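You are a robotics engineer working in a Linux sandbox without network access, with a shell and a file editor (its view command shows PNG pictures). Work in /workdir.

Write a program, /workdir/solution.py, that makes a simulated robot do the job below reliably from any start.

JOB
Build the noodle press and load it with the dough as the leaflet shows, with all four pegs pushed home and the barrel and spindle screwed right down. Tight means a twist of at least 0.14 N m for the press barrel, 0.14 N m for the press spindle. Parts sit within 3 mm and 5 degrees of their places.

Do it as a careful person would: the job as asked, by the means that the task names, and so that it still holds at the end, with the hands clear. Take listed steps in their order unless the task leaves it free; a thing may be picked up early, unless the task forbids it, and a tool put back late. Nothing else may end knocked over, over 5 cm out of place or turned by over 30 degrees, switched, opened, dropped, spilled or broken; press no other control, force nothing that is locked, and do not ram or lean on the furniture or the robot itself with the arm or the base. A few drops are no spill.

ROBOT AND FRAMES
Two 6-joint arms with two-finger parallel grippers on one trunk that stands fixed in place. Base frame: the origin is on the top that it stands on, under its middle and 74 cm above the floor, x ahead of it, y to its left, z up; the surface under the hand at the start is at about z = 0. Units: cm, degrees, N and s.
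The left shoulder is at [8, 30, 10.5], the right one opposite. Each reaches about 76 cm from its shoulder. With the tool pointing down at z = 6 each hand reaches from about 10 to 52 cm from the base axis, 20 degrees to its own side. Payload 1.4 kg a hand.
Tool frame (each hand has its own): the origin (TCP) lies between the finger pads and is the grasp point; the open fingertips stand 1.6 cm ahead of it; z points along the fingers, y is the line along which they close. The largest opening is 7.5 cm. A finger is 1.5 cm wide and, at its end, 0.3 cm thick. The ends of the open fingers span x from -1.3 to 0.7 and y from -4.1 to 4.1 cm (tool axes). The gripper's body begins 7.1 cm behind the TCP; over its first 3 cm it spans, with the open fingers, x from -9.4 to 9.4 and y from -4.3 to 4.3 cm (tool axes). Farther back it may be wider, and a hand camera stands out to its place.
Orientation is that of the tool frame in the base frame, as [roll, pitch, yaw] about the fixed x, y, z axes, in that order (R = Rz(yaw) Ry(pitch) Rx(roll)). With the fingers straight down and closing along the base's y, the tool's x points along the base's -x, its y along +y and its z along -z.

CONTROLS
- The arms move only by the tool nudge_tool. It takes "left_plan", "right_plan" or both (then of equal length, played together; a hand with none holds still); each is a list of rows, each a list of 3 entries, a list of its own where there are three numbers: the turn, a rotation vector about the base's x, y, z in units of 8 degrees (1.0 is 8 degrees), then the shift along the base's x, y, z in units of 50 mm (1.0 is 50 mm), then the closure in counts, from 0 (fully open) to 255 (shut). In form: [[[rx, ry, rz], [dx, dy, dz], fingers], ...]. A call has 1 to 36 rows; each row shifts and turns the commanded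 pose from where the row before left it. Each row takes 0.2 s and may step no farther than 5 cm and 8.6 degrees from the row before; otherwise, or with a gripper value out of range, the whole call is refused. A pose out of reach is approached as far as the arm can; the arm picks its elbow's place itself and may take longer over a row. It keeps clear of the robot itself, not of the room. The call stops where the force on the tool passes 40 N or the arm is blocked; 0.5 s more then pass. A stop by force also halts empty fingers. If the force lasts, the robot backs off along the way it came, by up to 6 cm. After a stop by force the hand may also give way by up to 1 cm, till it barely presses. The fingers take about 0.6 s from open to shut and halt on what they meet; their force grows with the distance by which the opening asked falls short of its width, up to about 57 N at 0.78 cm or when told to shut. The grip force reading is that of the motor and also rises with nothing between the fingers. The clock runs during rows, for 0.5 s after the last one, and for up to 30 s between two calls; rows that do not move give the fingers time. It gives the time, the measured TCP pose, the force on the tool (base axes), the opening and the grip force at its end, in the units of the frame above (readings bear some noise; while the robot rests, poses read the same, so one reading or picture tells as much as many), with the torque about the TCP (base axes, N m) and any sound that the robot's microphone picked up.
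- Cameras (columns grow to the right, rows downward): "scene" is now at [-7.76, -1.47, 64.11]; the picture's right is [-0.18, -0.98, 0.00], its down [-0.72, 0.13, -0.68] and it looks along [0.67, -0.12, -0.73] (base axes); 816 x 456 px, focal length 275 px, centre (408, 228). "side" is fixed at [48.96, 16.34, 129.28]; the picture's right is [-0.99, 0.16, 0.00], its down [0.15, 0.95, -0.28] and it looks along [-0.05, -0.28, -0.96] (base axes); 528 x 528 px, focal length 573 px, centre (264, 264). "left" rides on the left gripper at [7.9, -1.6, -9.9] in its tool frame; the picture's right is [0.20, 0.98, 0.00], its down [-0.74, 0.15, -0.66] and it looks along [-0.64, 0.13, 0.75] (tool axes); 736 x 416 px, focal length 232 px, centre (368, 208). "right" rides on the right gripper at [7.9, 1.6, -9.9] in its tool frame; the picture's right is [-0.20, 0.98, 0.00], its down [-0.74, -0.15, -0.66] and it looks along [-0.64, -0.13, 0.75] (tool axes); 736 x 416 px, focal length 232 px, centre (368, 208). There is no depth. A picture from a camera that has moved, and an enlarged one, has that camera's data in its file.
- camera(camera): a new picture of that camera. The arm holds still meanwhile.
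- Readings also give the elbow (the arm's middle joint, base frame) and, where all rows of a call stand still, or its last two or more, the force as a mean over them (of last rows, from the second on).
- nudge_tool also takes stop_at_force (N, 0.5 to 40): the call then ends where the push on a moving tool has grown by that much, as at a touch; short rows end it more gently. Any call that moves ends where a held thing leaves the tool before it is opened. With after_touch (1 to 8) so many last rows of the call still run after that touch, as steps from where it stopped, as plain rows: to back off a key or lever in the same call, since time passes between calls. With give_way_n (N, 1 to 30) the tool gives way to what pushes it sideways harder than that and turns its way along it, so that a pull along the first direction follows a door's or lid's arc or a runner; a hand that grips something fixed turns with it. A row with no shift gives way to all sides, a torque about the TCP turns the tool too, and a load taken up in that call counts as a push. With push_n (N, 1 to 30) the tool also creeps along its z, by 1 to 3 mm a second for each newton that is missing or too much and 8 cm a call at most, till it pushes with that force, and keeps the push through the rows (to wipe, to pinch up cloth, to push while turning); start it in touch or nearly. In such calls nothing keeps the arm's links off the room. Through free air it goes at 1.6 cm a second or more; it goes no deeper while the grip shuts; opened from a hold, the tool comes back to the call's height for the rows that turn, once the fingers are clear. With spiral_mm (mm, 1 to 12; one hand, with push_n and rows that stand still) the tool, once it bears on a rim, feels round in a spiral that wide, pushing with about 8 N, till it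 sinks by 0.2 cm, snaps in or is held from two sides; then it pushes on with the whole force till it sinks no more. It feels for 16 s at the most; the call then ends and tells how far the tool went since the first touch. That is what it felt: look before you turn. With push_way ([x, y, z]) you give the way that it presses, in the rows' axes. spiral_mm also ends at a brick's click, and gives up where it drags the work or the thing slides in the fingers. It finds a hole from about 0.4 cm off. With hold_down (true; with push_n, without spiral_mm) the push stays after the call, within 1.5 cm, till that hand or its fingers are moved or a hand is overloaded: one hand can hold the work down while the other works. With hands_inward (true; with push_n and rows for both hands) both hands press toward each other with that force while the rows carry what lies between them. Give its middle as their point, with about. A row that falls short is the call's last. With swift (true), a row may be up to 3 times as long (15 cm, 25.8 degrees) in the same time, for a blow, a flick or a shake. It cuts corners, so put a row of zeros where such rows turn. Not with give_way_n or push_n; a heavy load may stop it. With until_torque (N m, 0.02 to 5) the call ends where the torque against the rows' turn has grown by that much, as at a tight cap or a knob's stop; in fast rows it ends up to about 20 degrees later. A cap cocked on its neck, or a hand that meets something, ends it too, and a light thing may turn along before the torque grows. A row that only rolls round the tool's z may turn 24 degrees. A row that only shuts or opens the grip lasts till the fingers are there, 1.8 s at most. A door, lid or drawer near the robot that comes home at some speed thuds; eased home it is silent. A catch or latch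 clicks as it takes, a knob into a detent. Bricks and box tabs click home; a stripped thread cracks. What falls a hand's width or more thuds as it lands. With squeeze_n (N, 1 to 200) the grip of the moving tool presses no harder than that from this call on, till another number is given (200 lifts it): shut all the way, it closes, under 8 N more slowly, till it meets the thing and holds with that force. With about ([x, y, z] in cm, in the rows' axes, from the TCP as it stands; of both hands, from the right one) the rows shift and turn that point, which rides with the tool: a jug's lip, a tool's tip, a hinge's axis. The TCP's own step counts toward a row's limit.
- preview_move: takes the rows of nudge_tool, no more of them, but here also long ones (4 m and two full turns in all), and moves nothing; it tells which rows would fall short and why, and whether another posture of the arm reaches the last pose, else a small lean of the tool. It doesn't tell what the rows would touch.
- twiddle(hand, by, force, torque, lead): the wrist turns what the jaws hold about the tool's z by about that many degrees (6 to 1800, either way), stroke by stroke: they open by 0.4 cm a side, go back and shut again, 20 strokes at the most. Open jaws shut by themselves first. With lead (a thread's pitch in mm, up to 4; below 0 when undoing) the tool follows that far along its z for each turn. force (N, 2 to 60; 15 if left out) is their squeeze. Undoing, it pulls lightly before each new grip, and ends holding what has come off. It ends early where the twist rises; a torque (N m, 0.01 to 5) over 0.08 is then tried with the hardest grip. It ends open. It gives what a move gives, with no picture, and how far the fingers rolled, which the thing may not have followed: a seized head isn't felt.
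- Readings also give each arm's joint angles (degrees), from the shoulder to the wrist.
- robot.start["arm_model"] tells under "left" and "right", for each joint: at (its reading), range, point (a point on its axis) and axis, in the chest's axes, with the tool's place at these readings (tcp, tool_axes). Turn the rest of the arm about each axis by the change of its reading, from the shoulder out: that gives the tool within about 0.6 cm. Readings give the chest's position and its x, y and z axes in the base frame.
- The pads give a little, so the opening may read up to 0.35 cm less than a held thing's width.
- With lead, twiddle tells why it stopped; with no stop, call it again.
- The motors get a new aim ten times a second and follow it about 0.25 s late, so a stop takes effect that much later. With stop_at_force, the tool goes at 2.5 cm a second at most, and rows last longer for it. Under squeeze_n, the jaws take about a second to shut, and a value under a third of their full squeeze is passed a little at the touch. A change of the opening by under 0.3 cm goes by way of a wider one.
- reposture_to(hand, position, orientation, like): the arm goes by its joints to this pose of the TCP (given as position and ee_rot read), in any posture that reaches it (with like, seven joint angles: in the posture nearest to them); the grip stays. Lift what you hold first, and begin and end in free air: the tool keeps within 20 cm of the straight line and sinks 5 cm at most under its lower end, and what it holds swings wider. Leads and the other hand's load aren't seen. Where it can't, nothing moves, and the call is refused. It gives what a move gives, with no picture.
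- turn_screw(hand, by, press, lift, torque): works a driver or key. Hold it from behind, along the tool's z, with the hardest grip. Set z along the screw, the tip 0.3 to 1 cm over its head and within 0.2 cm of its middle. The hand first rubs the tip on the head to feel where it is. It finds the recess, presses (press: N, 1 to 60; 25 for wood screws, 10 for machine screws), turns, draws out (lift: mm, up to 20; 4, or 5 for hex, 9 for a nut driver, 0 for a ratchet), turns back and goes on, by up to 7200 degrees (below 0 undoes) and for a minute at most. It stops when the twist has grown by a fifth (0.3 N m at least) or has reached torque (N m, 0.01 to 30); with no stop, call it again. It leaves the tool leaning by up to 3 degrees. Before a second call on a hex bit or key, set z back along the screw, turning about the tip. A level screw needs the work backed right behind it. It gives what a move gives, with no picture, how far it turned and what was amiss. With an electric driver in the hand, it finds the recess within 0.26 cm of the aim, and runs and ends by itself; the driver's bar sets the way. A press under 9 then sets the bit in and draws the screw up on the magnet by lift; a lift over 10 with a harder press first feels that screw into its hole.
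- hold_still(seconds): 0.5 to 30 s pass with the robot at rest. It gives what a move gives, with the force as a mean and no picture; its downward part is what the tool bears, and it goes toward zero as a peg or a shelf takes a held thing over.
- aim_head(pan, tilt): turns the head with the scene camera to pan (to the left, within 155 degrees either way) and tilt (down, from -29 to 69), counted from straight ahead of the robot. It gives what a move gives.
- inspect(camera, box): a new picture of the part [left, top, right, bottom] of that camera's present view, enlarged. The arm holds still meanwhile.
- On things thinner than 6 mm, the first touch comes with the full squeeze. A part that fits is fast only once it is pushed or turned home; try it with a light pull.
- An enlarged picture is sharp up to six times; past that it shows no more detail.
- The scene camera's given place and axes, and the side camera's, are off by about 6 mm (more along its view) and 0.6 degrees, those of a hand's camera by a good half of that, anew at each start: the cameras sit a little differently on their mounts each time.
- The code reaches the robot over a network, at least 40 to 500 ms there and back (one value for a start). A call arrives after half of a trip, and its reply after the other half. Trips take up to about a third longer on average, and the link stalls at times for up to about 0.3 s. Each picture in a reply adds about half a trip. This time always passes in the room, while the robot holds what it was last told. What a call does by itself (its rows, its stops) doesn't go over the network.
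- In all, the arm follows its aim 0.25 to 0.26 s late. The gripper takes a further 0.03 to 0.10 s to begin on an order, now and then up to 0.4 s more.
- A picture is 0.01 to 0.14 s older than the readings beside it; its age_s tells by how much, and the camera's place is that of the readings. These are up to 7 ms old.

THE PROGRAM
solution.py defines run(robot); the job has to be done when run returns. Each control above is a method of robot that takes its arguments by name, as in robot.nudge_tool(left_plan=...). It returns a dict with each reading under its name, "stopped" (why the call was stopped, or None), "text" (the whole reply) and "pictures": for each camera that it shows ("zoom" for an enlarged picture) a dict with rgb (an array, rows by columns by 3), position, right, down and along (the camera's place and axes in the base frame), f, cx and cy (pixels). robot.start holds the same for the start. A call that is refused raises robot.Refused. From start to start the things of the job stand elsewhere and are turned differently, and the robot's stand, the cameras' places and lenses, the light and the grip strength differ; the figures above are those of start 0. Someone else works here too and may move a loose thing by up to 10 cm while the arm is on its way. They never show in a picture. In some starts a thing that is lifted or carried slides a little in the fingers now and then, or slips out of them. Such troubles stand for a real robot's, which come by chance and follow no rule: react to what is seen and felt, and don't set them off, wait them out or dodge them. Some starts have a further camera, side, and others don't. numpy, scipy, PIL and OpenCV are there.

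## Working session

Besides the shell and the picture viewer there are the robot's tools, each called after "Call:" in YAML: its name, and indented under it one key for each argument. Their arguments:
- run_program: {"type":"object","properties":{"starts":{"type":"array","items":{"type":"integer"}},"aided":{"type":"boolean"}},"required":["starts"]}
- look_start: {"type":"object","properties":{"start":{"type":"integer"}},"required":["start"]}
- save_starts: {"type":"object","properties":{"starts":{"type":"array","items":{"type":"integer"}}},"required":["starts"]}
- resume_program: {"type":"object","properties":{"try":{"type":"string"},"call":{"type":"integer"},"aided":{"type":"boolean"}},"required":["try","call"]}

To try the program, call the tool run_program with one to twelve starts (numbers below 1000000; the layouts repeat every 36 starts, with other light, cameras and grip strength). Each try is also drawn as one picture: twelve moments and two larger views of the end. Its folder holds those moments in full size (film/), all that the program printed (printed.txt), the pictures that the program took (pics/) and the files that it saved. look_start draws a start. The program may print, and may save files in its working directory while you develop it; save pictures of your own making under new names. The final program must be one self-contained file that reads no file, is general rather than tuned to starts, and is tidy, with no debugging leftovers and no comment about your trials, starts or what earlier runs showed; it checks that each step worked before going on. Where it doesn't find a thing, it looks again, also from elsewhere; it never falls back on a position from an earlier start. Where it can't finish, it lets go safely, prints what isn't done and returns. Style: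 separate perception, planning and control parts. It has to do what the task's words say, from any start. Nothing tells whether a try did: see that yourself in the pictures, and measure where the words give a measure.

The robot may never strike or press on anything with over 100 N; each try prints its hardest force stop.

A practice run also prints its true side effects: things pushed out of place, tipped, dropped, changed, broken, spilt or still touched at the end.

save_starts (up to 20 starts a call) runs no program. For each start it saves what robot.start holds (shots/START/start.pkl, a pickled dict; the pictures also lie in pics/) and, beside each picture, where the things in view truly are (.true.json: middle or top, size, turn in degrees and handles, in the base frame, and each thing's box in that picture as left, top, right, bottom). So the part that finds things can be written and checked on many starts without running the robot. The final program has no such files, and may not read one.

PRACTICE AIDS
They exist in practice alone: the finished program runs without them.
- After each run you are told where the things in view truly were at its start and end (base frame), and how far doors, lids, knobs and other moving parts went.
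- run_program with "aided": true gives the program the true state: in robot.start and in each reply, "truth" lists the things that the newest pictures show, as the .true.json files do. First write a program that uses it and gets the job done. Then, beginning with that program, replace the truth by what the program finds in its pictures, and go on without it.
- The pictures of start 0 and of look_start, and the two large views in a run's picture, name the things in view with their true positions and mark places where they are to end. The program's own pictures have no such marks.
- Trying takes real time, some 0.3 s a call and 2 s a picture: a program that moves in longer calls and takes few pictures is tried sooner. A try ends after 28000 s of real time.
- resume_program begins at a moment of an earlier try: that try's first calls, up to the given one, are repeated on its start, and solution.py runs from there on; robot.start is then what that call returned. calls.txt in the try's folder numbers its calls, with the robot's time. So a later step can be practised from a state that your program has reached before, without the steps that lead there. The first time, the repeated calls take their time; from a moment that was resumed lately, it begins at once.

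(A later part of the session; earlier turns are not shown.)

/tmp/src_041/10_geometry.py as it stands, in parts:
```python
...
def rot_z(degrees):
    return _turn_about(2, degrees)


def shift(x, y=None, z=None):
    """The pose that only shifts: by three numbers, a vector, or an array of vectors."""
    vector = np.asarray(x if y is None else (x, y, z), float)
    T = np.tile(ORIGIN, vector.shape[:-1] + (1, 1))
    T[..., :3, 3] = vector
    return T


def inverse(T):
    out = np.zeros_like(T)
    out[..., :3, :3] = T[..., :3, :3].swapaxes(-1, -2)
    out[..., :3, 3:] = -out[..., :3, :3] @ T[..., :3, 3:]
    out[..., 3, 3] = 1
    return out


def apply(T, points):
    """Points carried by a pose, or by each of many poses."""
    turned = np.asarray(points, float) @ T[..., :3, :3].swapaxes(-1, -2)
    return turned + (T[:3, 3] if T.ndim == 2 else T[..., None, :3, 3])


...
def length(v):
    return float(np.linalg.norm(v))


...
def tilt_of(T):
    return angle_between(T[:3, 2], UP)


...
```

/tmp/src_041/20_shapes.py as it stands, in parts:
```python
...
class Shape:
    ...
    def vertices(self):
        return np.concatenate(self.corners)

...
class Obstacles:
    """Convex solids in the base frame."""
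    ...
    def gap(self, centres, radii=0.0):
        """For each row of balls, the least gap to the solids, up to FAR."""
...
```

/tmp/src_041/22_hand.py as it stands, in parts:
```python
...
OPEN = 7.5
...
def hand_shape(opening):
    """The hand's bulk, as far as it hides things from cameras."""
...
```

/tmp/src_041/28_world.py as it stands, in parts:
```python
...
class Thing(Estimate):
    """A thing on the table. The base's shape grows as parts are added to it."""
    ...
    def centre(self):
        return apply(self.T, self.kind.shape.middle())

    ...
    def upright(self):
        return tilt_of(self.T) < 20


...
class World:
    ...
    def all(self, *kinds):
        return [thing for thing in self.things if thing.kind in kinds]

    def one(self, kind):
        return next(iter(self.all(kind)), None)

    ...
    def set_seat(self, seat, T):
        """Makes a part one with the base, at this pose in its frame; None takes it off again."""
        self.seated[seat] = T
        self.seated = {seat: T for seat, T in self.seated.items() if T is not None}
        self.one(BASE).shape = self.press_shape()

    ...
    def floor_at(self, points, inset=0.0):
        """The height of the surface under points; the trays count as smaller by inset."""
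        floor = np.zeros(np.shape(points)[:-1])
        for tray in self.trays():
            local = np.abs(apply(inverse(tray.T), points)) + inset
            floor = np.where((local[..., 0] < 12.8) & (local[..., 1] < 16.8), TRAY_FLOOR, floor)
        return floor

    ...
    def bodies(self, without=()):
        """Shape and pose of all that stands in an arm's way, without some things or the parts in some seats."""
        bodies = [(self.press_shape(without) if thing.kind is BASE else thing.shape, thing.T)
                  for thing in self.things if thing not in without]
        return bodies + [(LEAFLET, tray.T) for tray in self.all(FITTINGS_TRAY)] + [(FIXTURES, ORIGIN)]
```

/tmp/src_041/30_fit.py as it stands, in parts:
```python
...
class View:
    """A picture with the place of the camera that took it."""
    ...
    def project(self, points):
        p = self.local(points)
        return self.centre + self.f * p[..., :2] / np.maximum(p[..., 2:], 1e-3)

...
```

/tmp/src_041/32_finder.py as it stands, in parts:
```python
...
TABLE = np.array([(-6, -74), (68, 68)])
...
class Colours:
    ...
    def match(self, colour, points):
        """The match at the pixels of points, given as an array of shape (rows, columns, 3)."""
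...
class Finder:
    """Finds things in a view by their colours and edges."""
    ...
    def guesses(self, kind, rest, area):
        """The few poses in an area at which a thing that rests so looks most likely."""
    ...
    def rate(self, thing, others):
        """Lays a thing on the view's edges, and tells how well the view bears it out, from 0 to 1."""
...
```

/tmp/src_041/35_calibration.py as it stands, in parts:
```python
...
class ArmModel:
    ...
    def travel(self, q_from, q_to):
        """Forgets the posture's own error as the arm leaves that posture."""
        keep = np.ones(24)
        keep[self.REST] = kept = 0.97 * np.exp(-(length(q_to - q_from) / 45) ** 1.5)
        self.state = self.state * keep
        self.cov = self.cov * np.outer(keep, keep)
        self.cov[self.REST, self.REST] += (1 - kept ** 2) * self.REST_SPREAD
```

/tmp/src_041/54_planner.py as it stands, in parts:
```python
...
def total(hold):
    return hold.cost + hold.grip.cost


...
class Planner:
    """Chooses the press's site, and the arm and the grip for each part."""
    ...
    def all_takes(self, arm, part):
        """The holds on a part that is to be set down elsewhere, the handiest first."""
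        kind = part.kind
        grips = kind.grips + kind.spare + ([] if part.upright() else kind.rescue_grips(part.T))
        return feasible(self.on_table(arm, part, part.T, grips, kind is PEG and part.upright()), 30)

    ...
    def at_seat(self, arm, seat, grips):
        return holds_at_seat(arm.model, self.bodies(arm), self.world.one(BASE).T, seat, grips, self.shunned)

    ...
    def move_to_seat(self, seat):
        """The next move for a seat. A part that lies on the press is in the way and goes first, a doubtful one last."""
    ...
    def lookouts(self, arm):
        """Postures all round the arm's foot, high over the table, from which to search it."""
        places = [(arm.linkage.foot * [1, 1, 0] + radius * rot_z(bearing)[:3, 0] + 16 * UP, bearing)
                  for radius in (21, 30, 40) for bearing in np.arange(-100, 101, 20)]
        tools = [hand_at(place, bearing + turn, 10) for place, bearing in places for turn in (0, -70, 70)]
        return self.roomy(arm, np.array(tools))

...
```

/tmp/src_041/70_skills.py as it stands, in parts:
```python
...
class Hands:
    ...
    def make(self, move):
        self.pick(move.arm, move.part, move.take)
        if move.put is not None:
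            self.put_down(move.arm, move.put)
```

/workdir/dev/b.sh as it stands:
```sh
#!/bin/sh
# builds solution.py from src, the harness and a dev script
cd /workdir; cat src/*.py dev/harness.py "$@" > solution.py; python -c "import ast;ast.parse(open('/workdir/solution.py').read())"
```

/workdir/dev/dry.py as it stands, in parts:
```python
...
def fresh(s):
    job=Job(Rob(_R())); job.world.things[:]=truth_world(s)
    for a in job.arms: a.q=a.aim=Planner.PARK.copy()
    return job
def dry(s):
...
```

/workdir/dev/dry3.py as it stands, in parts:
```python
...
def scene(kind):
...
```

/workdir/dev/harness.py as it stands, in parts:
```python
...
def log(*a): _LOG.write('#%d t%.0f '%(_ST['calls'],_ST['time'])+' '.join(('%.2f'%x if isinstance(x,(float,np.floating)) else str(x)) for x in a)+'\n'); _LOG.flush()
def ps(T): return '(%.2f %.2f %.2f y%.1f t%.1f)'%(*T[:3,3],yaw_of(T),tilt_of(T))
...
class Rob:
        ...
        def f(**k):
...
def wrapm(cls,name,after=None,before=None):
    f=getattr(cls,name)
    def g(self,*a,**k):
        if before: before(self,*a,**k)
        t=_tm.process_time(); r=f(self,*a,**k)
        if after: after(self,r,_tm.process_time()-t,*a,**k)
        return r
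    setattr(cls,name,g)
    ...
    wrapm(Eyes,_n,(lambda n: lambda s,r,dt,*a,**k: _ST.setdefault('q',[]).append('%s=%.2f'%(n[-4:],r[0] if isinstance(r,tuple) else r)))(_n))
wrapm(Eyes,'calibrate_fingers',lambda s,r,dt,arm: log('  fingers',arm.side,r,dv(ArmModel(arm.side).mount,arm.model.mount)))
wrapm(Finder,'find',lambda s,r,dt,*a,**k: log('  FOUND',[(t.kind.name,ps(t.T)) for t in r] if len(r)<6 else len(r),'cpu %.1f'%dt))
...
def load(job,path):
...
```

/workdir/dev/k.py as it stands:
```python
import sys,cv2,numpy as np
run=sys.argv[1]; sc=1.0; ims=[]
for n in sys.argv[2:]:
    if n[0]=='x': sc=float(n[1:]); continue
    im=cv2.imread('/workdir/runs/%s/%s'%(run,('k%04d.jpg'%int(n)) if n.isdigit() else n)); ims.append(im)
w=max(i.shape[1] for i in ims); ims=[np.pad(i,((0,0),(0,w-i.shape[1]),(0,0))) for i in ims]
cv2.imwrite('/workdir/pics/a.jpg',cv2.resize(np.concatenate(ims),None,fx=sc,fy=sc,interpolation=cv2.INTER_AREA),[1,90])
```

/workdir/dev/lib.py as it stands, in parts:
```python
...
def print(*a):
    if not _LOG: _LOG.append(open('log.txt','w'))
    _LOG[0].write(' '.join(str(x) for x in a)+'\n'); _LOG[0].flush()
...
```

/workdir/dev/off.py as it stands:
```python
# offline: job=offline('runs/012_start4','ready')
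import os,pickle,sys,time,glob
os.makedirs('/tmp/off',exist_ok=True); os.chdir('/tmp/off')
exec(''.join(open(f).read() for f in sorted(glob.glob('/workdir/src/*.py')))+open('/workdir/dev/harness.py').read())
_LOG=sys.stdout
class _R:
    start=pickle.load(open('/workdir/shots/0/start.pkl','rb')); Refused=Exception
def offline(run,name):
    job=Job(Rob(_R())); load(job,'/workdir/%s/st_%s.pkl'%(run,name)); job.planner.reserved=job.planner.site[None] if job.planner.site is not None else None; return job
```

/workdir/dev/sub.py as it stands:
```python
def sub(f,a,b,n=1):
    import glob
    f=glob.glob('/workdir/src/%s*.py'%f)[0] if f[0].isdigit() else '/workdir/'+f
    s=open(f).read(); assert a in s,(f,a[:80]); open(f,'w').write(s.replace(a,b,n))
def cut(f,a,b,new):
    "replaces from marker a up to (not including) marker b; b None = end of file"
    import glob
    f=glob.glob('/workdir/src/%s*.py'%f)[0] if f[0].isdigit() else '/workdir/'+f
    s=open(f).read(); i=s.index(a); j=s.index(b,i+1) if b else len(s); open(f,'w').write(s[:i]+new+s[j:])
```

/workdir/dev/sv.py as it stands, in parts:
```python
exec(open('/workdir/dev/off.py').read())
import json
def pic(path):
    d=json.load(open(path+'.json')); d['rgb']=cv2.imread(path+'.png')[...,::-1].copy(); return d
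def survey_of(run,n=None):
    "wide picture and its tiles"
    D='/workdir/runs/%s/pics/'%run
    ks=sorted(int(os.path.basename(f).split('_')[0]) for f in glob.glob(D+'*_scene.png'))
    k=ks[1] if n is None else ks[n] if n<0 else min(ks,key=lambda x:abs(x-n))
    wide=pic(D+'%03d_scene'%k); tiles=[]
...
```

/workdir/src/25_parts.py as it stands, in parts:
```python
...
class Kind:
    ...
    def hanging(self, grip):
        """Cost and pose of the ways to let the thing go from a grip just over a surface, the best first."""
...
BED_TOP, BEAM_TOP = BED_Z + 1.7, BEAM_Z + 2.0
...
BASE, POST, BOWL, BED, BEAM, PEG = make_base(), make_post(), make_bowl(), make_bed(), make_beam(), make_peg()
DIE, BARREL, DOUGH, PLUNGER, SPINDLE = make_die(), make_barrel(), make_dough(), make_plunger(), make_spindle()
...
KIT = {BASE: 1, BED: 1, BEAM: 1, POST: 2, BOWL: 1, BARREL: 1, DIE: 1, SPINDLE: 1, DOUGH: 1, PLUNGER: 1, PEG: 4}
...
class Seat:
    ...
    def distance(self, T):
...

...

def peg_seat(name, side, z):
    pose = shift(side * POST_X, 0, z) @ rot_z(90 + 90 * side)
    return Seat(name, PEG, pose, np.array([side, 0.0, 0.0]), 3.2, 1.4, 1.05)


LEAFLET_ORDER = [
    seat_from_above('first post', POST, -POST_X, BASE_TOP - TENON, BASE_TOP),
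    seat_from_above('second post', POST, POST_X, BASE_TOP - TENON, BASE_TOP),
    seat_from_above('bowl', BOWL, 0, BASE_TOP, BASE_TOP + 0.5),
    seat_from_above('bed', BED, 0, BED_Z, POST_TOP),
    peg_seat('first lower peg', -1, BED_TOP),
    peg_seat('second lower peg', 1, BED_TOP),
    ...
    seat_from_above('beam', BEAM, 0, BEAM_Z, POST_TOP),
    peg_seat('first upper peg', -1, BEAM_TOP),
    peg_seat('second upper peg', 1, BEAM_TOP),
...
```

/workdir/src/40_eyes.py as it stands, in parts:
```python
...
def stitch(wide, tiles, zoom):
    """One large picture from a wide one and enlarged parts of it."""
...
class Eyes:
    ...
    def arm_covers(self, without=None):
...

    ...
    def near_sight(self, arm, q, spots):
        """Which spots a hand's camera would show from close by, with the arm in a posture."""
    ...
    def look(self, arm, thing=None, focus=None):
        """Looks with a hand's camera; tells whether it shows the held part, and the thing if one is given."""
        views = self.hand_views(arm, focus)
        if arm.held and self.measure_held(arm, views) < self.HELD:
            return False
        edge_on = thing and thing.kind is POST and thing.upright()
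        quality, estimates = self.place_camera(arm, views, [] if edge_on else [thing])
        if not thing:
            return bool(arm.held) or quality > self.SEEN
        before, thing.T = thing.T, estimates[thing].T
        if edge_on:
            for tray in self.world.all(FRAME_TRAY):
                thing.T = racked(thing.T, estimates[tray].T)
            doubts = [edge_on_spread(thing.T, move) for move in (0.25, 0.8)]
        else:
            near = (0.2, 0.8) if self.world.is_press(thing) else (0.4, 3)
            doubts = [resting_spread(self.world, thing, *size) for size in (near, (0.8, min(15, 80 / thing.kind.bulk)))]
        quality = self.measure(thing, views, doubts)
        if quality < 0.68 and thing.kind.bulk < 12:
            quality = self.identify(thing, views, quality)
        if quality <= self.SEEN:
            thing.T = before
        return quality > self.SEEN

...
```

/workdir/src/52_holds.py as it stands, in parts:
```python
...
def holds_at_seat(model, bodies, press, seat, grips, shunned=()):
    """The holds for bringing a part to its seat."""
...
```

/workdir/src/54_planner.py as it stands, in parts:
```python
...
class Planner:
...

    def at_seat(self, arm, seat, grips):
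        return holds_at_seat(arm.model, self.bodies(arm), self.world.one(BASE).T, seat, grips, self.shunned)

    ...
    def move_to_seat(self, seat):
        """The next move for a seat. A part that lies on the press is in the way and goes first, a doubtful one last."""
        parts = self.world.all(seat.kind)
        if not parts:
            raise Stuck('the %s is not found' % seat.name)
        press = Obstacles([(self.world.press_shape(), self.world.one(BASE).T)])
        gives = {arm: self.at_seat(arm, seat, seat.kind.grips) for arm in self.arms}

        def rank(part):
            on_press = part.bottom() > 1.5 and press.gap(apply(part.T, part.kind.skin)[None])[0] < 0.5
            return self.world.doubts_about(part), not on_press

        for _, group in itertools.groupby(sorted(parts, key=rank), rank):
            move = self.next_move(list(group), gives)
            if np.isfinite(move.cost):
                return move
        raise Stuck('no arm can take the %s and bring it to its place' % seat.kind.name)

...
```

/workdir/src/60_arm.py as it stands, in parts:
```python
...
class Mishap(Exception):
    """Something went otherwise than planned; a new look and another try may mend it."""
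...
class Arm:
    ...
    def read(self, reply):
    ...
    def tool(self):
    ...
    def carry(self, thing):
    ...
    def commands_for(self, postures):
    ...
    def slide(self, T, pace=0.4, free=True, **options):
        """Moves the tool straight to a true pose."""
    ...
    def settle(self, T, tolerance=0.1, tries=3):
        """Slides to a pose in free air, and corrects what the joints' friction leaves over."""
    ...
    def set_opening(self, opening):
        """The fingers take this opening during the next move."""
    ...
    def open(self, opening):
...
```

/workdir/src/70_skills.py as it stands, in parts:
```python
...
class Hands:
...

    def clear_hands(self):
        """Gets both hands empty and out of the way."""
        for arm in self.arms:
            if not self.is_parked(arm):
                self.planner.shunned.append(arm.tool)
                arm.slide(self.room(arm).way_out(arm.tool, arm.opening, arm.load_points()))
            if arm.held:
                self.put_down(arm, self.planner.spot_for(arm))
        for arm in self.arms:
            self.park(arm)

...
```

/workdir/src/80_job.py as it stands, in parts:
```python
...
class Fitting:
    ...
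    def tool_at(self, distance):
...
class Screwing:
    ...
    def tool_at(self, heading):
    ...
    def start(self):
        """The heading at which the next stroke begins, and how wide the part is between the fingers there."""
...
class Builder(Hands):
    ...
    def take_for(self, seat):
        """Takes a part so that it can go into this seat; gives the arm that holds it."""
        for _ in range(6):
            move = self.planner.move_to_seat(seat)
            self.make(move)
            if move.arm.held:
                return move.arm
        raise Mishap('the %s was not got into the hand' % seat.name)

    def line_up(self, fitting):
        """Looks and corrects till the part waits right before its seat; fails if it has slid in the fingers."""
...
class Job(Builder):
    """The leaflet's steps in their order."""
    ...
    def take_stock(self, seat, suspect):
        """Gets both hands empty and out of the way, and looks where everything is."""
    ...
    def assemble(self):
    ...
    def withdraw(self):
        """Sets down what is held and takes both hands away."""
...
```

```bash
cd /workdir; export OMP_NUM_THREADS=1; (timeout 550 python dev/dry.py 0 10 2>&1 | tail -70)
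```

```text
0  STUCK there is no place on the table at which the arms can build the press cpu 3
10  STUCK there is no place on the table at which the arms can build the press cpu 3
```

```bash
cd /workdir; export OMP_NUM_THREADS=1; cat > /tmp/t3.py <<'E'
exec(open('/workdir/dev/dry.py').read().split("if __name__")[0])
_LOG=open('/dev/null','w')
job=fresh(0); P=job.planner; W=job.world
for t in list(W.things):
    if t.kind in KIT and t.kind is not BASE: W.things.remove(t)
W.one(BASE).T=shift(33.5,-2,0)@rot_z(86)
for seat in LEAFLET_ORDER:
    if seat.kind is PEG:
        for d in (1.8,1.7,1.6,1.5,1.4,1.2):
            seat.drop=d
            print(seat.name,d,' | '.join(' '.join('%d:%.1f'%(i,h.cost) for i,h in enumerate(P.at_seat(a,seat,PEG.grips)) if np.isfinite(h.cost)) for a in job.arms))
    W.set_seat(seat,seat.pose)
for i,g in enumerate(PEG.grips):
    h=hand_shape(2.55); v=apply(g.pose,h.vertices()); 
    print(i,'tilt %.0f'%(180-tilt_of(g.pose)),[round(v[v[:,2]<z][:,0].max(),2) for z in (1,2.6,6,16)  if (v[:,2]<z).any()])
E
python /tmp/t3.py
```

```text
first lower peg 1.8  | 5:2.5
first lower peg 1.7  | 5:2.9
first lower peg 1.6  | 
first lower peg 1.5  | 
first lower peg 1.4  | 
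first lower peg 1.2  | 
second lower peg 1.8 5:2.5 | 
second lower peg 1.7 5:2.9 | 
second lower peg 1.6  | 
second lower peg 1.5  | 
second lower peg 1.4  | 
second lower peg 1.2  | 
first upper peg 1.8  | 10:1.9 11:0.7 12:0.3
first upper peg 1.7  | 10:1.9 11:0.7 12:0.4
first upper peg 1.6  | 10:2.0 11:0.8 12:0.6
first upper peg 1.5  | 10:2.2 11:1.0 12:0.8
first upper peg 1.4  | 10:2.5 11:1.3 12:1.1
first upper peg 1.2  | 10:3.5 11:2.2 12:2.0
second upper peg 1.8 13:1.4 14:0.5 15:0.2 | 
second upper peg 1.7 13:1.5 14:0.5 15:0.3 | 
second upper peg 1.6 13:1.5 14:0.6 15:0.4 | 
second upper peg 1.5 13:1.7 14:0.8 15:0.7 | 
second upper peg 1.4 13:2.1 14:1.1 15:1.0 | 
second upper peg 1.2 13:3.0 14:1.9 15:1.8 | 
0 tilt 15 [np.float64(-1.34), np.float64(1.85), np.float64(9.41), np.float64(9.93)]
1 tilt 0 [np.float64(-1.15), np.float64(-0.2), np.float64(4.4), np.float64(7.9)]
2 tilt 20 [np.float64(-0.96), np.float64(-0.43), np.float64(0.48), np.float64(5.28)]
3 tilt 35 [np.float64(-0.88), np.float64(-0.7), np.float64(-0.39), np.float64(2.81)]
4 tilt 43 [np.float64(-1.66), np.float64(-0.85), np.float64(-0.85), np.float64(1.36)]
5 tilt 47 [np.float64(-1.6), np.float64(-0.85), np.float64(-0.85), np.float64(0.61)]
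6 tilt 15 [np.float64(-0.9), np.float64(-0.9), np.float64(-0.9), np.float64(-0.9)]
7 tilt 0 [np.float64(-1.05), np.float64(-1.05), np.float64(-1.05), np.float64(-0.9)]
8 tilt 20 [np.float64(-1.31), np.float64(-1.31), np.float64(-0.41), np.float64(2.17)]
9 tilt 35 [np.float64(-1.52), np.float64(0.01), np.float64(2.31), np.float64(4.19)]
10 tilt 32 [np.float64(-0.03), np.float64(0.48), np.float64(2.8)]
11 tilt 40 [np.float64(-0.03), np.float64(0.48), np.float64(2.8)]
12 tilt 47 [np.float64(-0.03), np.float64(2.12), np.float64(2.8)]
13 tilt 32 [np.float64(-0.03), np.float64(0.48), np.float64(2.8)]
14 tilt 40 [np.float64(-0.03), np.float64(0.48), np.float64(2.8)]
15 tilt 47 [np.float64(-0.03), np.float64(2.12), np.float64(2.8)]
```

```bash
cd /workdir; export OMP_NUM_THREADS=1; cat > /tmp/e.py <<'E'
exec(open('/workdir/dev/sub.py').read())
sub('25',"def peg_seat(name, side, z):","def peg_seat(name, side, z, drop):")
sub('25',"3.2, 1.4, 1.05)","3.2, drop, 2.45 - drop)")
sub('25',"1, BED_TOP),","1, BED_TOP, 1.8),",2)
sub('25',"1, BEAM_TOP),","1, BEAM_TOP, 1.6),",2)
sub('80',"""                return False
        return True

    def lower_dough""","""                return False
        lag = fitting.distance() - seat.drop
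        if seat.kind is PEG and lag > 0.12:
            arm.slide(fitting.tool_at(seat.drop - lag), 0.12, False)
        return True

    def lower_dough""")
E
python /tmp/e.py; grep -n "peg_seat" src/25_parts.py; (timeout 500 python dev/dry3.py 1 24 peg > /tmp/d1.txt 2>&1 &) ; timeout 550 python dev/dry.py 0 10 4 2>&1 | tail; sleep 20; cat /tmp/d1.txt
```

```text
309:def peg_seat(name, side, z, drop):
319:    peg_seat('first lower peg', -1, BED_TOP, 1.8),
320:    peg_seat('second lower peg', 1, BED_TOP, 1.8),
326:    peg_seat('first upper peg', -1, BEAM_TOP, 1.6),
327:    peg_seat('second upper peg', 1, BEAM_TOP, 1.6),
0  (33.50 -9.00 0.00 y77.3 cpu10 baser3 postL1 postL1 bowlR1 bedR1 pegR5R3p1 pegR6L3p0 dieR1 barrR0t45/4 dougR1 plunR1 beamR4 pegR2p1 pegR5L1p0 spinR0t90/2 cpu 16
10  (33.50 10.00 0.00 y104.0 cpu9 off:bowl off:plunger basel3 postL1 postL1 bowlL1 bedL1 pegL3p1 pegL6R3p0 dieL1 barrR0t45/4 dougR2 plunL0 beamL1 pegR5L1p1 pegR4R1p0 spinR1t90/2 cpu 18
4  (33.50 5.00 0.00 y97.2 cpu11 off:bowl off:bed basel2 postL3L0 postL4L0 bowlL1 bedL1 pegL6p1 pegR5p0 dieR1 barrR0t45/4 dougR1 plunR1 beamL2 pegR4L1p1 pegR4p0 spinR1t90/2 cpu 19
peg 0 / 24 L.R R.L R.L L.R L114L16L L.R L R.L R.R R.L L113L90R16L R.L R96R16R.L L106L26L L16L.R R32R.R R162R124R26R.L R.R R16R.L R16R.L R.L R.L L.L R
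```

```bash
cd /workdir; export OMP_NUM_THREADS=1; cat > /tmp/e.py <<'E'
exec(open('/workdir/dev/sub.py').read())
sub('54',"""    def at_seat(self, arm, seat, grips):
        return holds_at_seat(arm.model, self.bodies(arm), self""","""    def at_seat(self, arm, seat, grips, without=()):
        return holds_at_seat(arm.model, self.bodies(arm, without), self""")
sub('54',"self.at_seat(arm, seat, seat.kind.grips) for arm in self.arms}\n\n        def rank","self.at_seat(arm, seat, seat.kind.grips, parts) for arm in self.arms}\n\n        def rank")
E
python /tmp/e.py; cat > /tmp/t4.py <<'E'
import sys; sys.argv=['x','5']
exec(open('/workdir/dev/dry3.py').read().split("if __name__")[0])
kind=POST; n=0
while n<16:
    job,seat,part=scene(kind)
    if part.upright(): continue
    n+=1; P=job.planner; W=job.world; txt=''
    try:
        for _ in range(4):
            m=P.move_to_seat(seat); txt+=m.arm.side[0].upper()
            if m.put is None: break
            txt+='%.0f(c%.0f)'%(tilt_of(m.put),m.cost) if tilt_of(m.put)>1 else '.'
            part.T=settle(kind,m.put) if tilt_of(m.put)>1 else m.put
            if tilt_of(m.put)>1: part.T[2,3]+=W.floor_at(part.centre)
        else:
            txt+='!LOOP'
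            for arm in job.arms:
                tk=P.all_takes(arm,part); print(arm.side,ps(part.T),[(round(total(t),1),round(180-tilt_of(t.tool)),[(round(c,1),round(tilt_of(r))) for c,r in kind.hanging(t.grip)[:1]]) for t in tk])
    except Stuck as e:
        c=apply(inverse(P.site),part.centre); txt+='!(%.0f,%.0f t%.0f g%.1f)'%(c[0],-c[1],tilt_of(part.T),Obstacles(W.bodies([part])).gap(apply(part.T,kind.skin)[None])[0])
    print(txt,flush=True)
E
timeout 550 python /tmp/t4.py
```

```text
R90(c13)R.L
R.R
R.R
L90(c13)L.R
L.L
!(18,-14 t90 g1.0)
L.L
R90(c12)R.L
L.R
L.L
L.L
L.L
R.R
R.R
!(19,2 t90 g0.6)
L.R
```

```bash
cd /workdir; export OMP_NUM_THREADS=1; cat > /tmp/e.py <<'E'
exec(open('/workdir/dev/sub.py').read())
sub('70',"""    def clear_hands(self):""","""    def examine(self, part):
        \"\"\"Looks at a part from as near as a hand's camera safely gets.\"\"\"
        corners = apply(part.T, part.shape.vertices())
        top = np.r_[part.centre[:2], corners[:, 2].max() + 0.5]
        options = [(length(arm.model.tool(q)[:3, 3] - top), arm, q) for arm in self.arms
                   for q in self.planner.lookouts(arm) if self.eyes.near_sight(arm, q, top[None])[0]]
        if options:
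            _, arm, q = min(options, key=lambda option: option[0])
            self.travel(arm, q, OPEN)
            if not self.eyes.look(arm, part, corners):
                raise Mishap('the %s is not where it seemed to be' % part.kind.name, part)

    def clear_hands(self):""")
sub('80',"""            move = self.planner.move_to_seat(seat)
            self.make(move)""","""            try:
                move = self.planner.move_to_seat(seat)
            except Stuck:
                for part in self.world.all(seat.kind):
                    self.examine(part)
                move = self.planner.move_to_seat(seat)
            self.make(move)""")
sub('dev/harness.py',"wrapm(Eyes,'calibrate_fingers'","wrapm(Eyes,'identify',lambda s,r,dt,t,v,q: log('  IDENTIFY',t.kind.name,q,'->',r,ps(t.T),'cpu %.1f'%dt))\nwrapm(Eyes,'calibrate_fingers'")
E
python /tmp/e.py
cat > dev/r2.py <<'E'
# resumes at any call with both arms parked; does STEPS steps
Job.TRIES=5
def run(robot):
    import glob
    job=Job(Rob(robot)); start=_os.getcwd().split('_start')[-1].split('_')[0]
    D='/workdir/runs/%s_start%s/'%(RUNS[int(start)],start)
    at=[m for m in re.findall(r't(\d+) STATE (\w+)',open(D+'log.txt').read()) if int(m[0])<=robot.start['time']][-1][1]
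    load(job,D+'st_%s.pkl'%at); log('RESUMED',at)
    for a in job.arms:
        a.read(robot.start); a.aim=Planner.PARK.copy(); a.command=a.commands_for(a.aim+a.friction*a.sense*0); a.carry(None); a.trim=np.zeros(6); a.set_opening(a.opening)
    job.planner.reserved=job.planner.site[None]
    done=len(job.world.seated); job.steps_left=LEAFLET_ORDER[done:done+STEPS]
    try:
        job.take_stock(None,None); job.assemble(); job.withdraw(); log('DONE'); print('DONE')
    except Exception: log(_tb.format_exc()); print(_tb.format_exc()[-100:])
E
grep "MISHAP\|INJECT\|REVIEW\|STATE" runs/039_start7/log.txt | cut -c1-130 | sed -n '8,30p'; grep "MISHAP\|INJECT\|REVIEW\|STATE" runs/039_start2/log.txt | cut -c1-130 | tail -16 | head -6;  grep "MISHAP\|INJECT\|REVIEW\|STATE" runs/039_start17/log.txt | cut -c1-130 | tail -16
```

```text
#253 t489 STATE s03 real 628 rss 386
#274 t526 STATE s04 real 670 rss 386
#285 t549 STATE t04 real 690 rss 386
#320 t619 STATE s05 real 767 rss 386
#334 t653 STATE t05 real 797 rss 386
#356 t698 STATE s06 real 844 rss 386
#367 t720 INJECT drop barrel (36.02 -4.65 12.58 y-7.6 t2.0)
#369 t724 MISHAP Mishap the part has left the fingers send < follow < _go < travel < insert < fit_part < do_step < insist
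#381 t730   REVIEW missing ['barrel'] cpu 0.5
#404 t774 STATE s07 real 936 rss 412
#518 t1002 STATE t07 real 1222 rss 412
#528 t1026 INJECT drop dough (33.89 10.74 18.71 y4.3 t0.3)
#530 t1029 MISHAP Mishap the part has left the fingers send < follow < _go < travel < insert < fit_part < do_step < insist
#542 t1034   REVIEW missing ['dough'] cpu 0.4
#560 t1076 MISHAP Stuck the dough is not found move_to_seat < take_for < fit_part < do_step < insist
#572 t1082   REVIEW missing ['dough'] cpu 0.5
#583 t1082   REVIEW missing ['dough'] cpu 0.4
#602 t1150 MISHAP Mishap the dough is not where it was approach < pick < make < take_for < fit_part < do_step < insist
#614 t1157   REVIEW missing ['dough'] cpu 0.5
#625 t1157   REVIEW missing ['dough'] cpu 0.4
#641 t1227 MISHAP Mishap the dough is not where it was approach < pick < make < take_for < fit_part < do_step < insist
#654 t1240   REVIEW missing ['dough'] cpu 0.4
#665 t1240   REVIEW missing ['dough'] cpu 0.4
#675 t1317 STATE s12 real 1521 rss 435
#687 t1339 STATE t12 real 1545 rss 435
#701 t1368 INJECT drop spindle (42.83 -22.14 26.64 y74.0 t2.7)
#703 t1371 MISHAP Mishap the part has left the fingers send < follow < _go < travel < insert < fit_part < do_step < insist
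#712 t1376   REVIEW missing ['spindle'] cpu 0.1
#712 t1376 MISHAP Stuck no arm can take the spindle and bring it to its place move_to_seat < take_for < fit_part < do_step < insis
#533 t1030 STATE s10 real 1213 rss 420
#568 t1094 STATE s11 real 1280 rss 420
#580 t1120 STATE t11 real 1308 rss 420
#580 t1120 MISHAP Stuck no arm can take the peg and bring it to its place move_to_seat < take_for < fit_part < do_step < insist
#589 t1128   REVIEW missing ['peg'] cpu 0.4
#589 t1128 MISHAP Stuck no arm can take the peg and bring it to its place move_to_seat < take_for < fit_part < do_step < insist
#596 t1128   REVIEW missing [] cpu 0.1
#596 t1128 MISHAP Stuck no arm can take the peg and bring it to its place move_to_seat < take_for < fit_part < do_step < insist
#603 t1128   REVIEW missing [] cpu 0.1
#603 t1128 MISHAP Stuck no arm can take the peg and bring it to its place move_to_seat < take_for < fit_part < do_step < insist
#610 t1128   REVIEW missing [] cpu 0.1
#610 t1128 MISHAP Stuck no arm can take the peg and bring it to its place move_to_seat < take_for < fit_part < do_step < insist
#617 t1128   REVIEW missing [] cpu 0.1
#617 t1128 MISHAP Stuck no arm can take the peg and bring it to its place move_to_seat < take_for < fit_part < do_step < insist
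#624 t1128   REVIEW missing [] cpu 0.2
#624 t1128 MISHAP Stuck no arm can take the peg and bring it to its place move_to_seat < take_for < fit_part < do_step < insist
```

```bash
cd /workdir; echo "RUNS={7:'039',2:'039'}; STEPS=1" > /tmp/cfg.py; dev/b.sh /tmp/cfg.py dev/r2.py
```

```text
(no output)
```

Call:
resume_program:
  try: "039_start7"
  call: 542

```text
start 7: the program ran to its end; ended at 1466 s after 218 calls; force stops 0; side effects: none; picture: runs/042_start7/film.png
truly, at the start (base frame, cm): press base middle [33.9, 15.8, 1.6], turned 89.0 degrees; press post middle [48.9, 63.2, 13.3], turned -85.0 degrees; press post middle [49.7, 54.2, 13.3], turned -85.0 degrees; steel bowl middle [41.7, -7.0, 2.7], turned -90.0 degrees; press bed middle [39.8, 58.0, 1.8], turned -85.0 degrees; noodle die middle [28.9, -27.5, 0.8], turned -33.0 degrees; rice dough middle [30.7, -21.0, 1.9], turned -90.0 degrees; press plunger middle [45.4, 16.7, 2.4], turned 103.0 degrees; press beam middle [32.3, 33.7, 1.0], turned -4.0 degrees; press peg middle [26.5, -4.3, 1.4], turned 33.0 degrees; press peg middle [23.7, -18.7, 1.4], turned 90.0 degrees; press peg middle [19.9, -7.2, 1.4], turned 171.0 degrees; press peg middle [18.1, -21.0, 1.4], turned 128.0 degrees; press barrel middle [37.3, -16.4, 3.6], turned 168.0 degrees; press spindle middle [41.7, -26.2, 3.9], turned 133.0 degrees; fittings tray middle [32.2, -12.5, 1.6], turned -90.0 degrees
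truly, at the end (base frame, cm): press base middle [36.3, 14.4, 1.6], turned 110.0 degrees; press post middle [39.0, 6.8, 13.4], turned -71.0 degrees; press post middle [33.7, 22.0, 13.4], turned -71.0 degrees; steel bowl middle [36.3, 14.4, 5.0], turned -80.0 degrees; press bed middle [36.3, 14.4, 10.1], turned -71.0 degrees; noodle die middle [36.3, 14.4, 11.6], turned 67.0 degrees; rice dough middle [28.2, -42.3, 1.7], turned 146.0 degrees; press plunger middle [54.3, 24.6, 2.4], turned 147.0 degrees; press beam middle [32.3, 33.7, 1.0], turned -4.0 degrees; press peg middle [39.0, 6.8, 11.5], turned 109.0 degrees; press peg middle [33.7, 22.1, 11.5], turned -70.0 degrees; press peg middle [19.9, -7.2, 1.4], turned 171.0 degrees; press peg middle [18.1, -21.0, 1.4], turned 128.0 degrees; press barrel middle [36.3, 14.4, 13.7], turned -124.0 degrees; press spindle middle [41.7, -26.2, 3.9], turned 133.0 degrees; fittings tray middle [32.2, -12.5, 1.6], turned -90.0 degrees
    raise Stuck(str(trouble))
<run_path>.Stuck: no arm can take the dough and bring it to its place
```

```bash
cd /workdir; grep "MISHAP\|PLAN\|FOUND\|CHECK\|IDENT\|LOOK" runs/042_start7/log.txt | cut -c1-190 | head -70
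```

```text
#528 t1036   FOUND [('dough', '(29.29 6.75 1.89 y162.7 t92.2)')] cpu 2.4
#528 t1036  PLAN right dough (29.29 6.75 1.89 y162.7 t92.2) cost 12.4 grip 4 w3.6 tool tilt 39 head 38 put (33.30 -30.29 1.89 y63.0 t92.2) cpu 2.4
#531 t1049   LOOK k0531 right True q mera=0.80 sure=0.84 tool [0.11 -0.04 -0.04 | 0.1 0.2 -0.1] dough[-0.25 -0.15 -0.00 | 0.0 -0.1 0.6]  cpu 0.1
#538 t1066   LOOK k0538 right True q held=0.52 mera=0.74 tool [0.22 -0.03 -0.38 | -0.3 -0.4 0.2]  held [-0.39 0.02 0.30 | -0.0 -0.1 -0.0] cpu 0.1
#544 t1074   FOUND [] cpu 0.6
#544 t1074 MISHAP Stuck the dough is not found move_to_seat < take_for < fit_part < do_step < insist
#556 t1080   FOUND [] cpu 2.4
#557 t1080   CHECK k0557 dough False
#567 t1080   FOUND [] cpu 2.4
#569 t1095   FOUND [] cpu 0.7
#571 t1100   FOUND [] cpu 0.7
#573 t1107   FOUND [] cpu 1.0
#575 t1115   FOUND [] cpu 0.6
#578 t1129   FOUND [] cpu 0.7
#580 t1138   FOUND [] cpu 0.7
#583 t1145   FOUND [('dough', '(33.91 -31.45 -0.02 y-53.3 t0.0)')] cpu 0.2
#583 t1145  PLAN right dough (33.91 -31.45 -0.02 y-53.3 t0.0) cost 2.1 grip 3 w3.6 tool tilt 45 head -68 put None cpu 0.0
#586 t1148   IDENTIFY dough 0.42 -> 0.42 (33.90 -31.37 -0.03 y-53.3 t0.1) cpu 0.2
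#586 t1148   LOOK k0586 right False q mera=0.62 sure=0.42 tool [0.13 -0.16 -0.41 | 0.1 0.1 0.1] dough[0.00 0.00 0.00 | 0.0 0.0 0.0]  cpu 0.4
#586 t1148 MISHAP Mishap the dough is not where it was approach < pick < make < take_for < fit_part < do_step < insist
#598 t1155   FOUND [] cpu 2.3
#599 t1155   CHECK k0599 dough False
#609 t1155   FOUND [] cpu 2.3
#611 t1169   FOUND [] cpu 0.6
#613 t1175   FOUND [] cpu 0.6
#615 t1181   FOUND [] cpu 0.8
#617 t1189   FOUND [] cpu 0.5
#620 t1202   FOUND [('dough', '(-1.72 -11.28 0.02 y-126.5 t0.0)')] cpu 0.2
#620 t1202  PLAN right dough (-1.72 -11.28 0.02 y-126.5 t0.0) cost 2.3 grip 3 w3.6 tool tilt 45 head 53 put None cpu 0.0
#624 t1216   IDENTIFY dough 0.09 -> 0.09 (-1.34 -10.83 0.05 y-126.5 t0.0) cpu 0.4
#624 t1216   LOOK k0624 right False q mera=0.63 sure=0.09 sure=0.00 sure=0.00 tool [0.10 0.04 0.02 | 0.3 0.1 -0.3] dough[0.00 0.00 0.00 | 0.0 0.0 0.0]  cpu 0.6
#624 t1216 MISHAP Mishap the dough is not where it was approach < pick < make < take_for < fit_part < do_step < insist
#636 t1224   FOUND [] cpu 2.3
#637 t1224   CHECK k0637 dough False
#647 t1224   FOUND [] cpu 2.5
#649 t1239   FOUND [] cpu 0.6
#651 t1244   FOUND [] cpu 0.6
#653 t1251   FOUND [] cpu 0.8
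#655 t1258   FOUND [] cpu 0.5
#658 t1272   FOUND [] cpu 0.7
#660 t1281   FOUND [] cpu 0.7
#663 t1288   FOUND [('dough', '(33.92 -31.46 -0.04 y-53.8 t0.1)')] cpu 0.6
#665 t1297   FOUND [] cpu 0.7
#668 t1310   FOUND [] cpu 0.3
#671 t1319   FOUND [] cpu 0.6
#673 t1328   FOUND [('dough', '(42.64 10.47 12.01 y106.5 t96.9)')] cpu 0.7
#673 t1328  PLAN right dough (33.92 -31.46 -0.04 y-53.8 t0.1) cost 2.1 grip 3 w3.6 tool tilt 45 head 51 put None cpu 0.0
#677 t1338   IDENTIFY dough 0.50 -> 0.50 (33.75 -30.86 0.18 y-53.8 t0.2) cpu 0.4
#677 t1338   LOOK k0677 right True q mera=0.73 sure=0.50 sure=0.46 sure=0.44 sure=0.49 tool [0.06 -0.05 -0.22 | 0.1 0.0 -0.1] dough[-0.17 0.60 0.21 | 0.1 -0.0 0.0]  cpu 0.6
#680 t1340   IDENTIFY dough 0.50 -> 0.50 (33.82 -30.79 0.18 y-53.8 t0.3) cpu 0.3
#680 t1340   LOOK k0680 right True q mera=0.75 sure=0.50 sure=0.48 tool [-0.06 -0.10 0.07 | -0.0 0.0 -0.2] dough[0.08 0.07 0.00 | 0.1 -0.1 -0.0]  cpu 0.6
#687 t1355 MISHAP Mishap stopped in row 3 (right hand): the held thing left the tool; the commanded pose is now the measured one send < follow < trace < slide < pick < make < take_for < fit_
#699 t1361   FOUND [] cpu 2.5
#700 t1361   CHECK k0700 dough False
#710 t1361   FOUND [] cpu 2.6
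#712 t1376   FOUND [] cpu 0.7
#714 t1382   FOUND [] cpu 0.6
#716 t1388   FOUND [] cpu 0.9
#718 t1396   FOUND [] cpu 0.6
#721 t1410   FOUND [] cpu 0.6
#723 t1419   FOUND [] cpu 0.7
#726 t1426   FOUND [] cpu 0.6
#728 t1434   FOUND [] cpu 0.7
#731 t1447   FOUND [] cpu 0.4
#734 t1457   FOUND [] cpu 0.6
#736 t1466   FOUND [('dough', '(42.45 10.66 12.09 y93.3 t93.0)')] cpu 0.6
#736 t1466 MISHAP Stuck no arm can take the dough and bring it to its place move_to_seat < take_for < fit_part < do_step < insist
```

```bash
cd /workdir; python dev/k.py 042_start7 531 538 586 677 2>&1 | tail -2
```

```text
(no output)
```

View /workdir/pics/a.jpg

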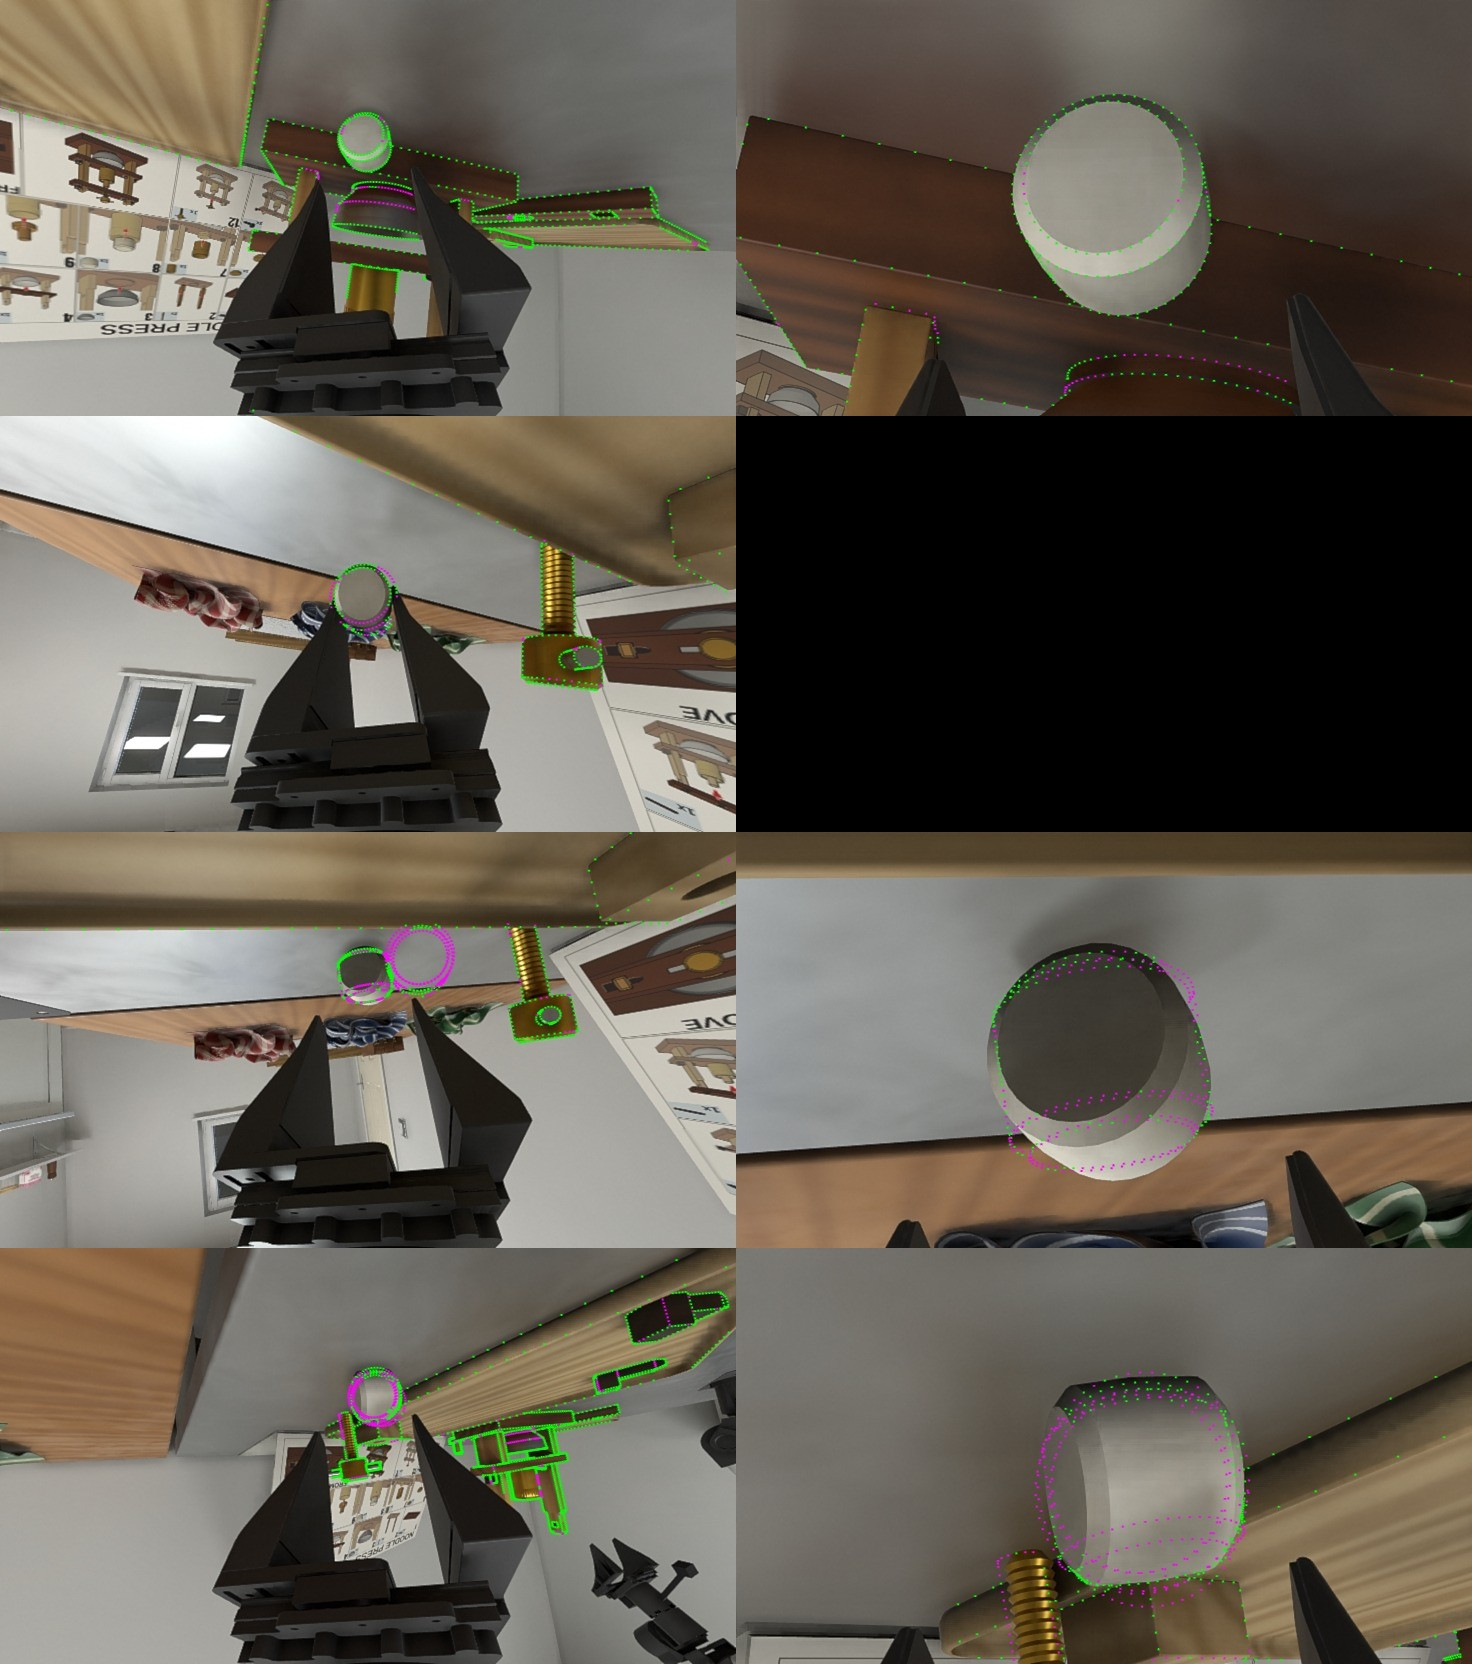

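```bash
cd /workdir; export OMP_NUM_THREADS=1; cat > /tmp/t5.py <<'E'
exec(open('/workdir/dev/sv.py').read())
job=offline('runs/039_start7','t07'); W=job.world
for a in job.arms: a.q=a.aim=Planner.PARK.copy()
W.things.remove(W.one(DOUGH))
import glob
print(sorted(glob.glob('/workdir/runs/042_start7/pics/*_scene.png')))
wide,tiles=survey_of('042_start7',-5)
v=View(stitch(wide,tiles,8/3),job.eyes.scene,job.eyes.arm_covers())
p=v.project(np.array([[33.9,-31.4,1.8]]))[0].astype(int)
cv2.imwrite('/workdir/pics/a.jpg',cv2.resize(v.rgb[p[1]-60:p[1]+60,p[0]-100:p[0]+100,::-1],None,fx=4,fy=4))
f=Finder(v,W)
for rest in DOUGH.rests:
    for T in f.guesses(DOUGH,rest,TABLE):
        t=Thing(DOUGH,T); print(ps(T),round(f.rate(t,W.things),2),ps(t.T),f.colours.match('white',apply(t.T,DOUGH.core)[None]).mean().round(2))
E
python /tmp/t5.py
```

```text
['/workdir/runs/042_start7/pics/597_scene.png', '/workdir/runs/042_start7/pics/625_scene.png', '/workdir/runs/042_start7/pics/636_scene.png', '/workdir/runs/042_start7/pics/668_scene.png', '/workdir/runs/042_start7/pics/679_scene.png', '/workdir/runs/042_start7/pics/707_scene.png', '/workdir/runs/042_start7/pics/718_scene.png', '/workdir/runs/042_start7/pics/771_scene.png', '/workdir/runs/042_start7/pics/782_scene.png']
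(33.60 -31.25 0.00 y-36.5 t0.0) 0.39 (33.57 -31.26 0.01 y-36.5 t0.0) 0.91
(61.50 6.10 0.00 y5.0 t0.0) 0.44 (61.16 6.28 -0.01 y5.0 t0.0) 1.0
(61.50 -1.55 0.00 y-1.3 t0.0) 0.4 (61.64 -1.44 0.00 y-1.3 t0.0) 0.99
(53.40 -17.30 0.00 y-15.6 t0.0) 0.43 (53.55 -17.14 -0.00 y-15.6 t0.0) 0.97
(60.80 7.80 1.80 y-90.0 t90.0) 0.52 (60.84 7.97 1.80 y-74.7 t89.5) 1.0
(61.16 5.05 1.80 y105.0 t90.0) 0.53 (60.95 5.14 1.86 y-92.0 t91.4) 1.0
(59.40 6.00 1.80 y0.0 t90.0) 0.49 (59.35 6.26 1.42 y0.4 t60.8) 1.0
(63.00 6.40 1.80 y180.0 t90.0) 0.47 (61.82 5.78 2.67 y-14.8 t114.5) 0.99
```

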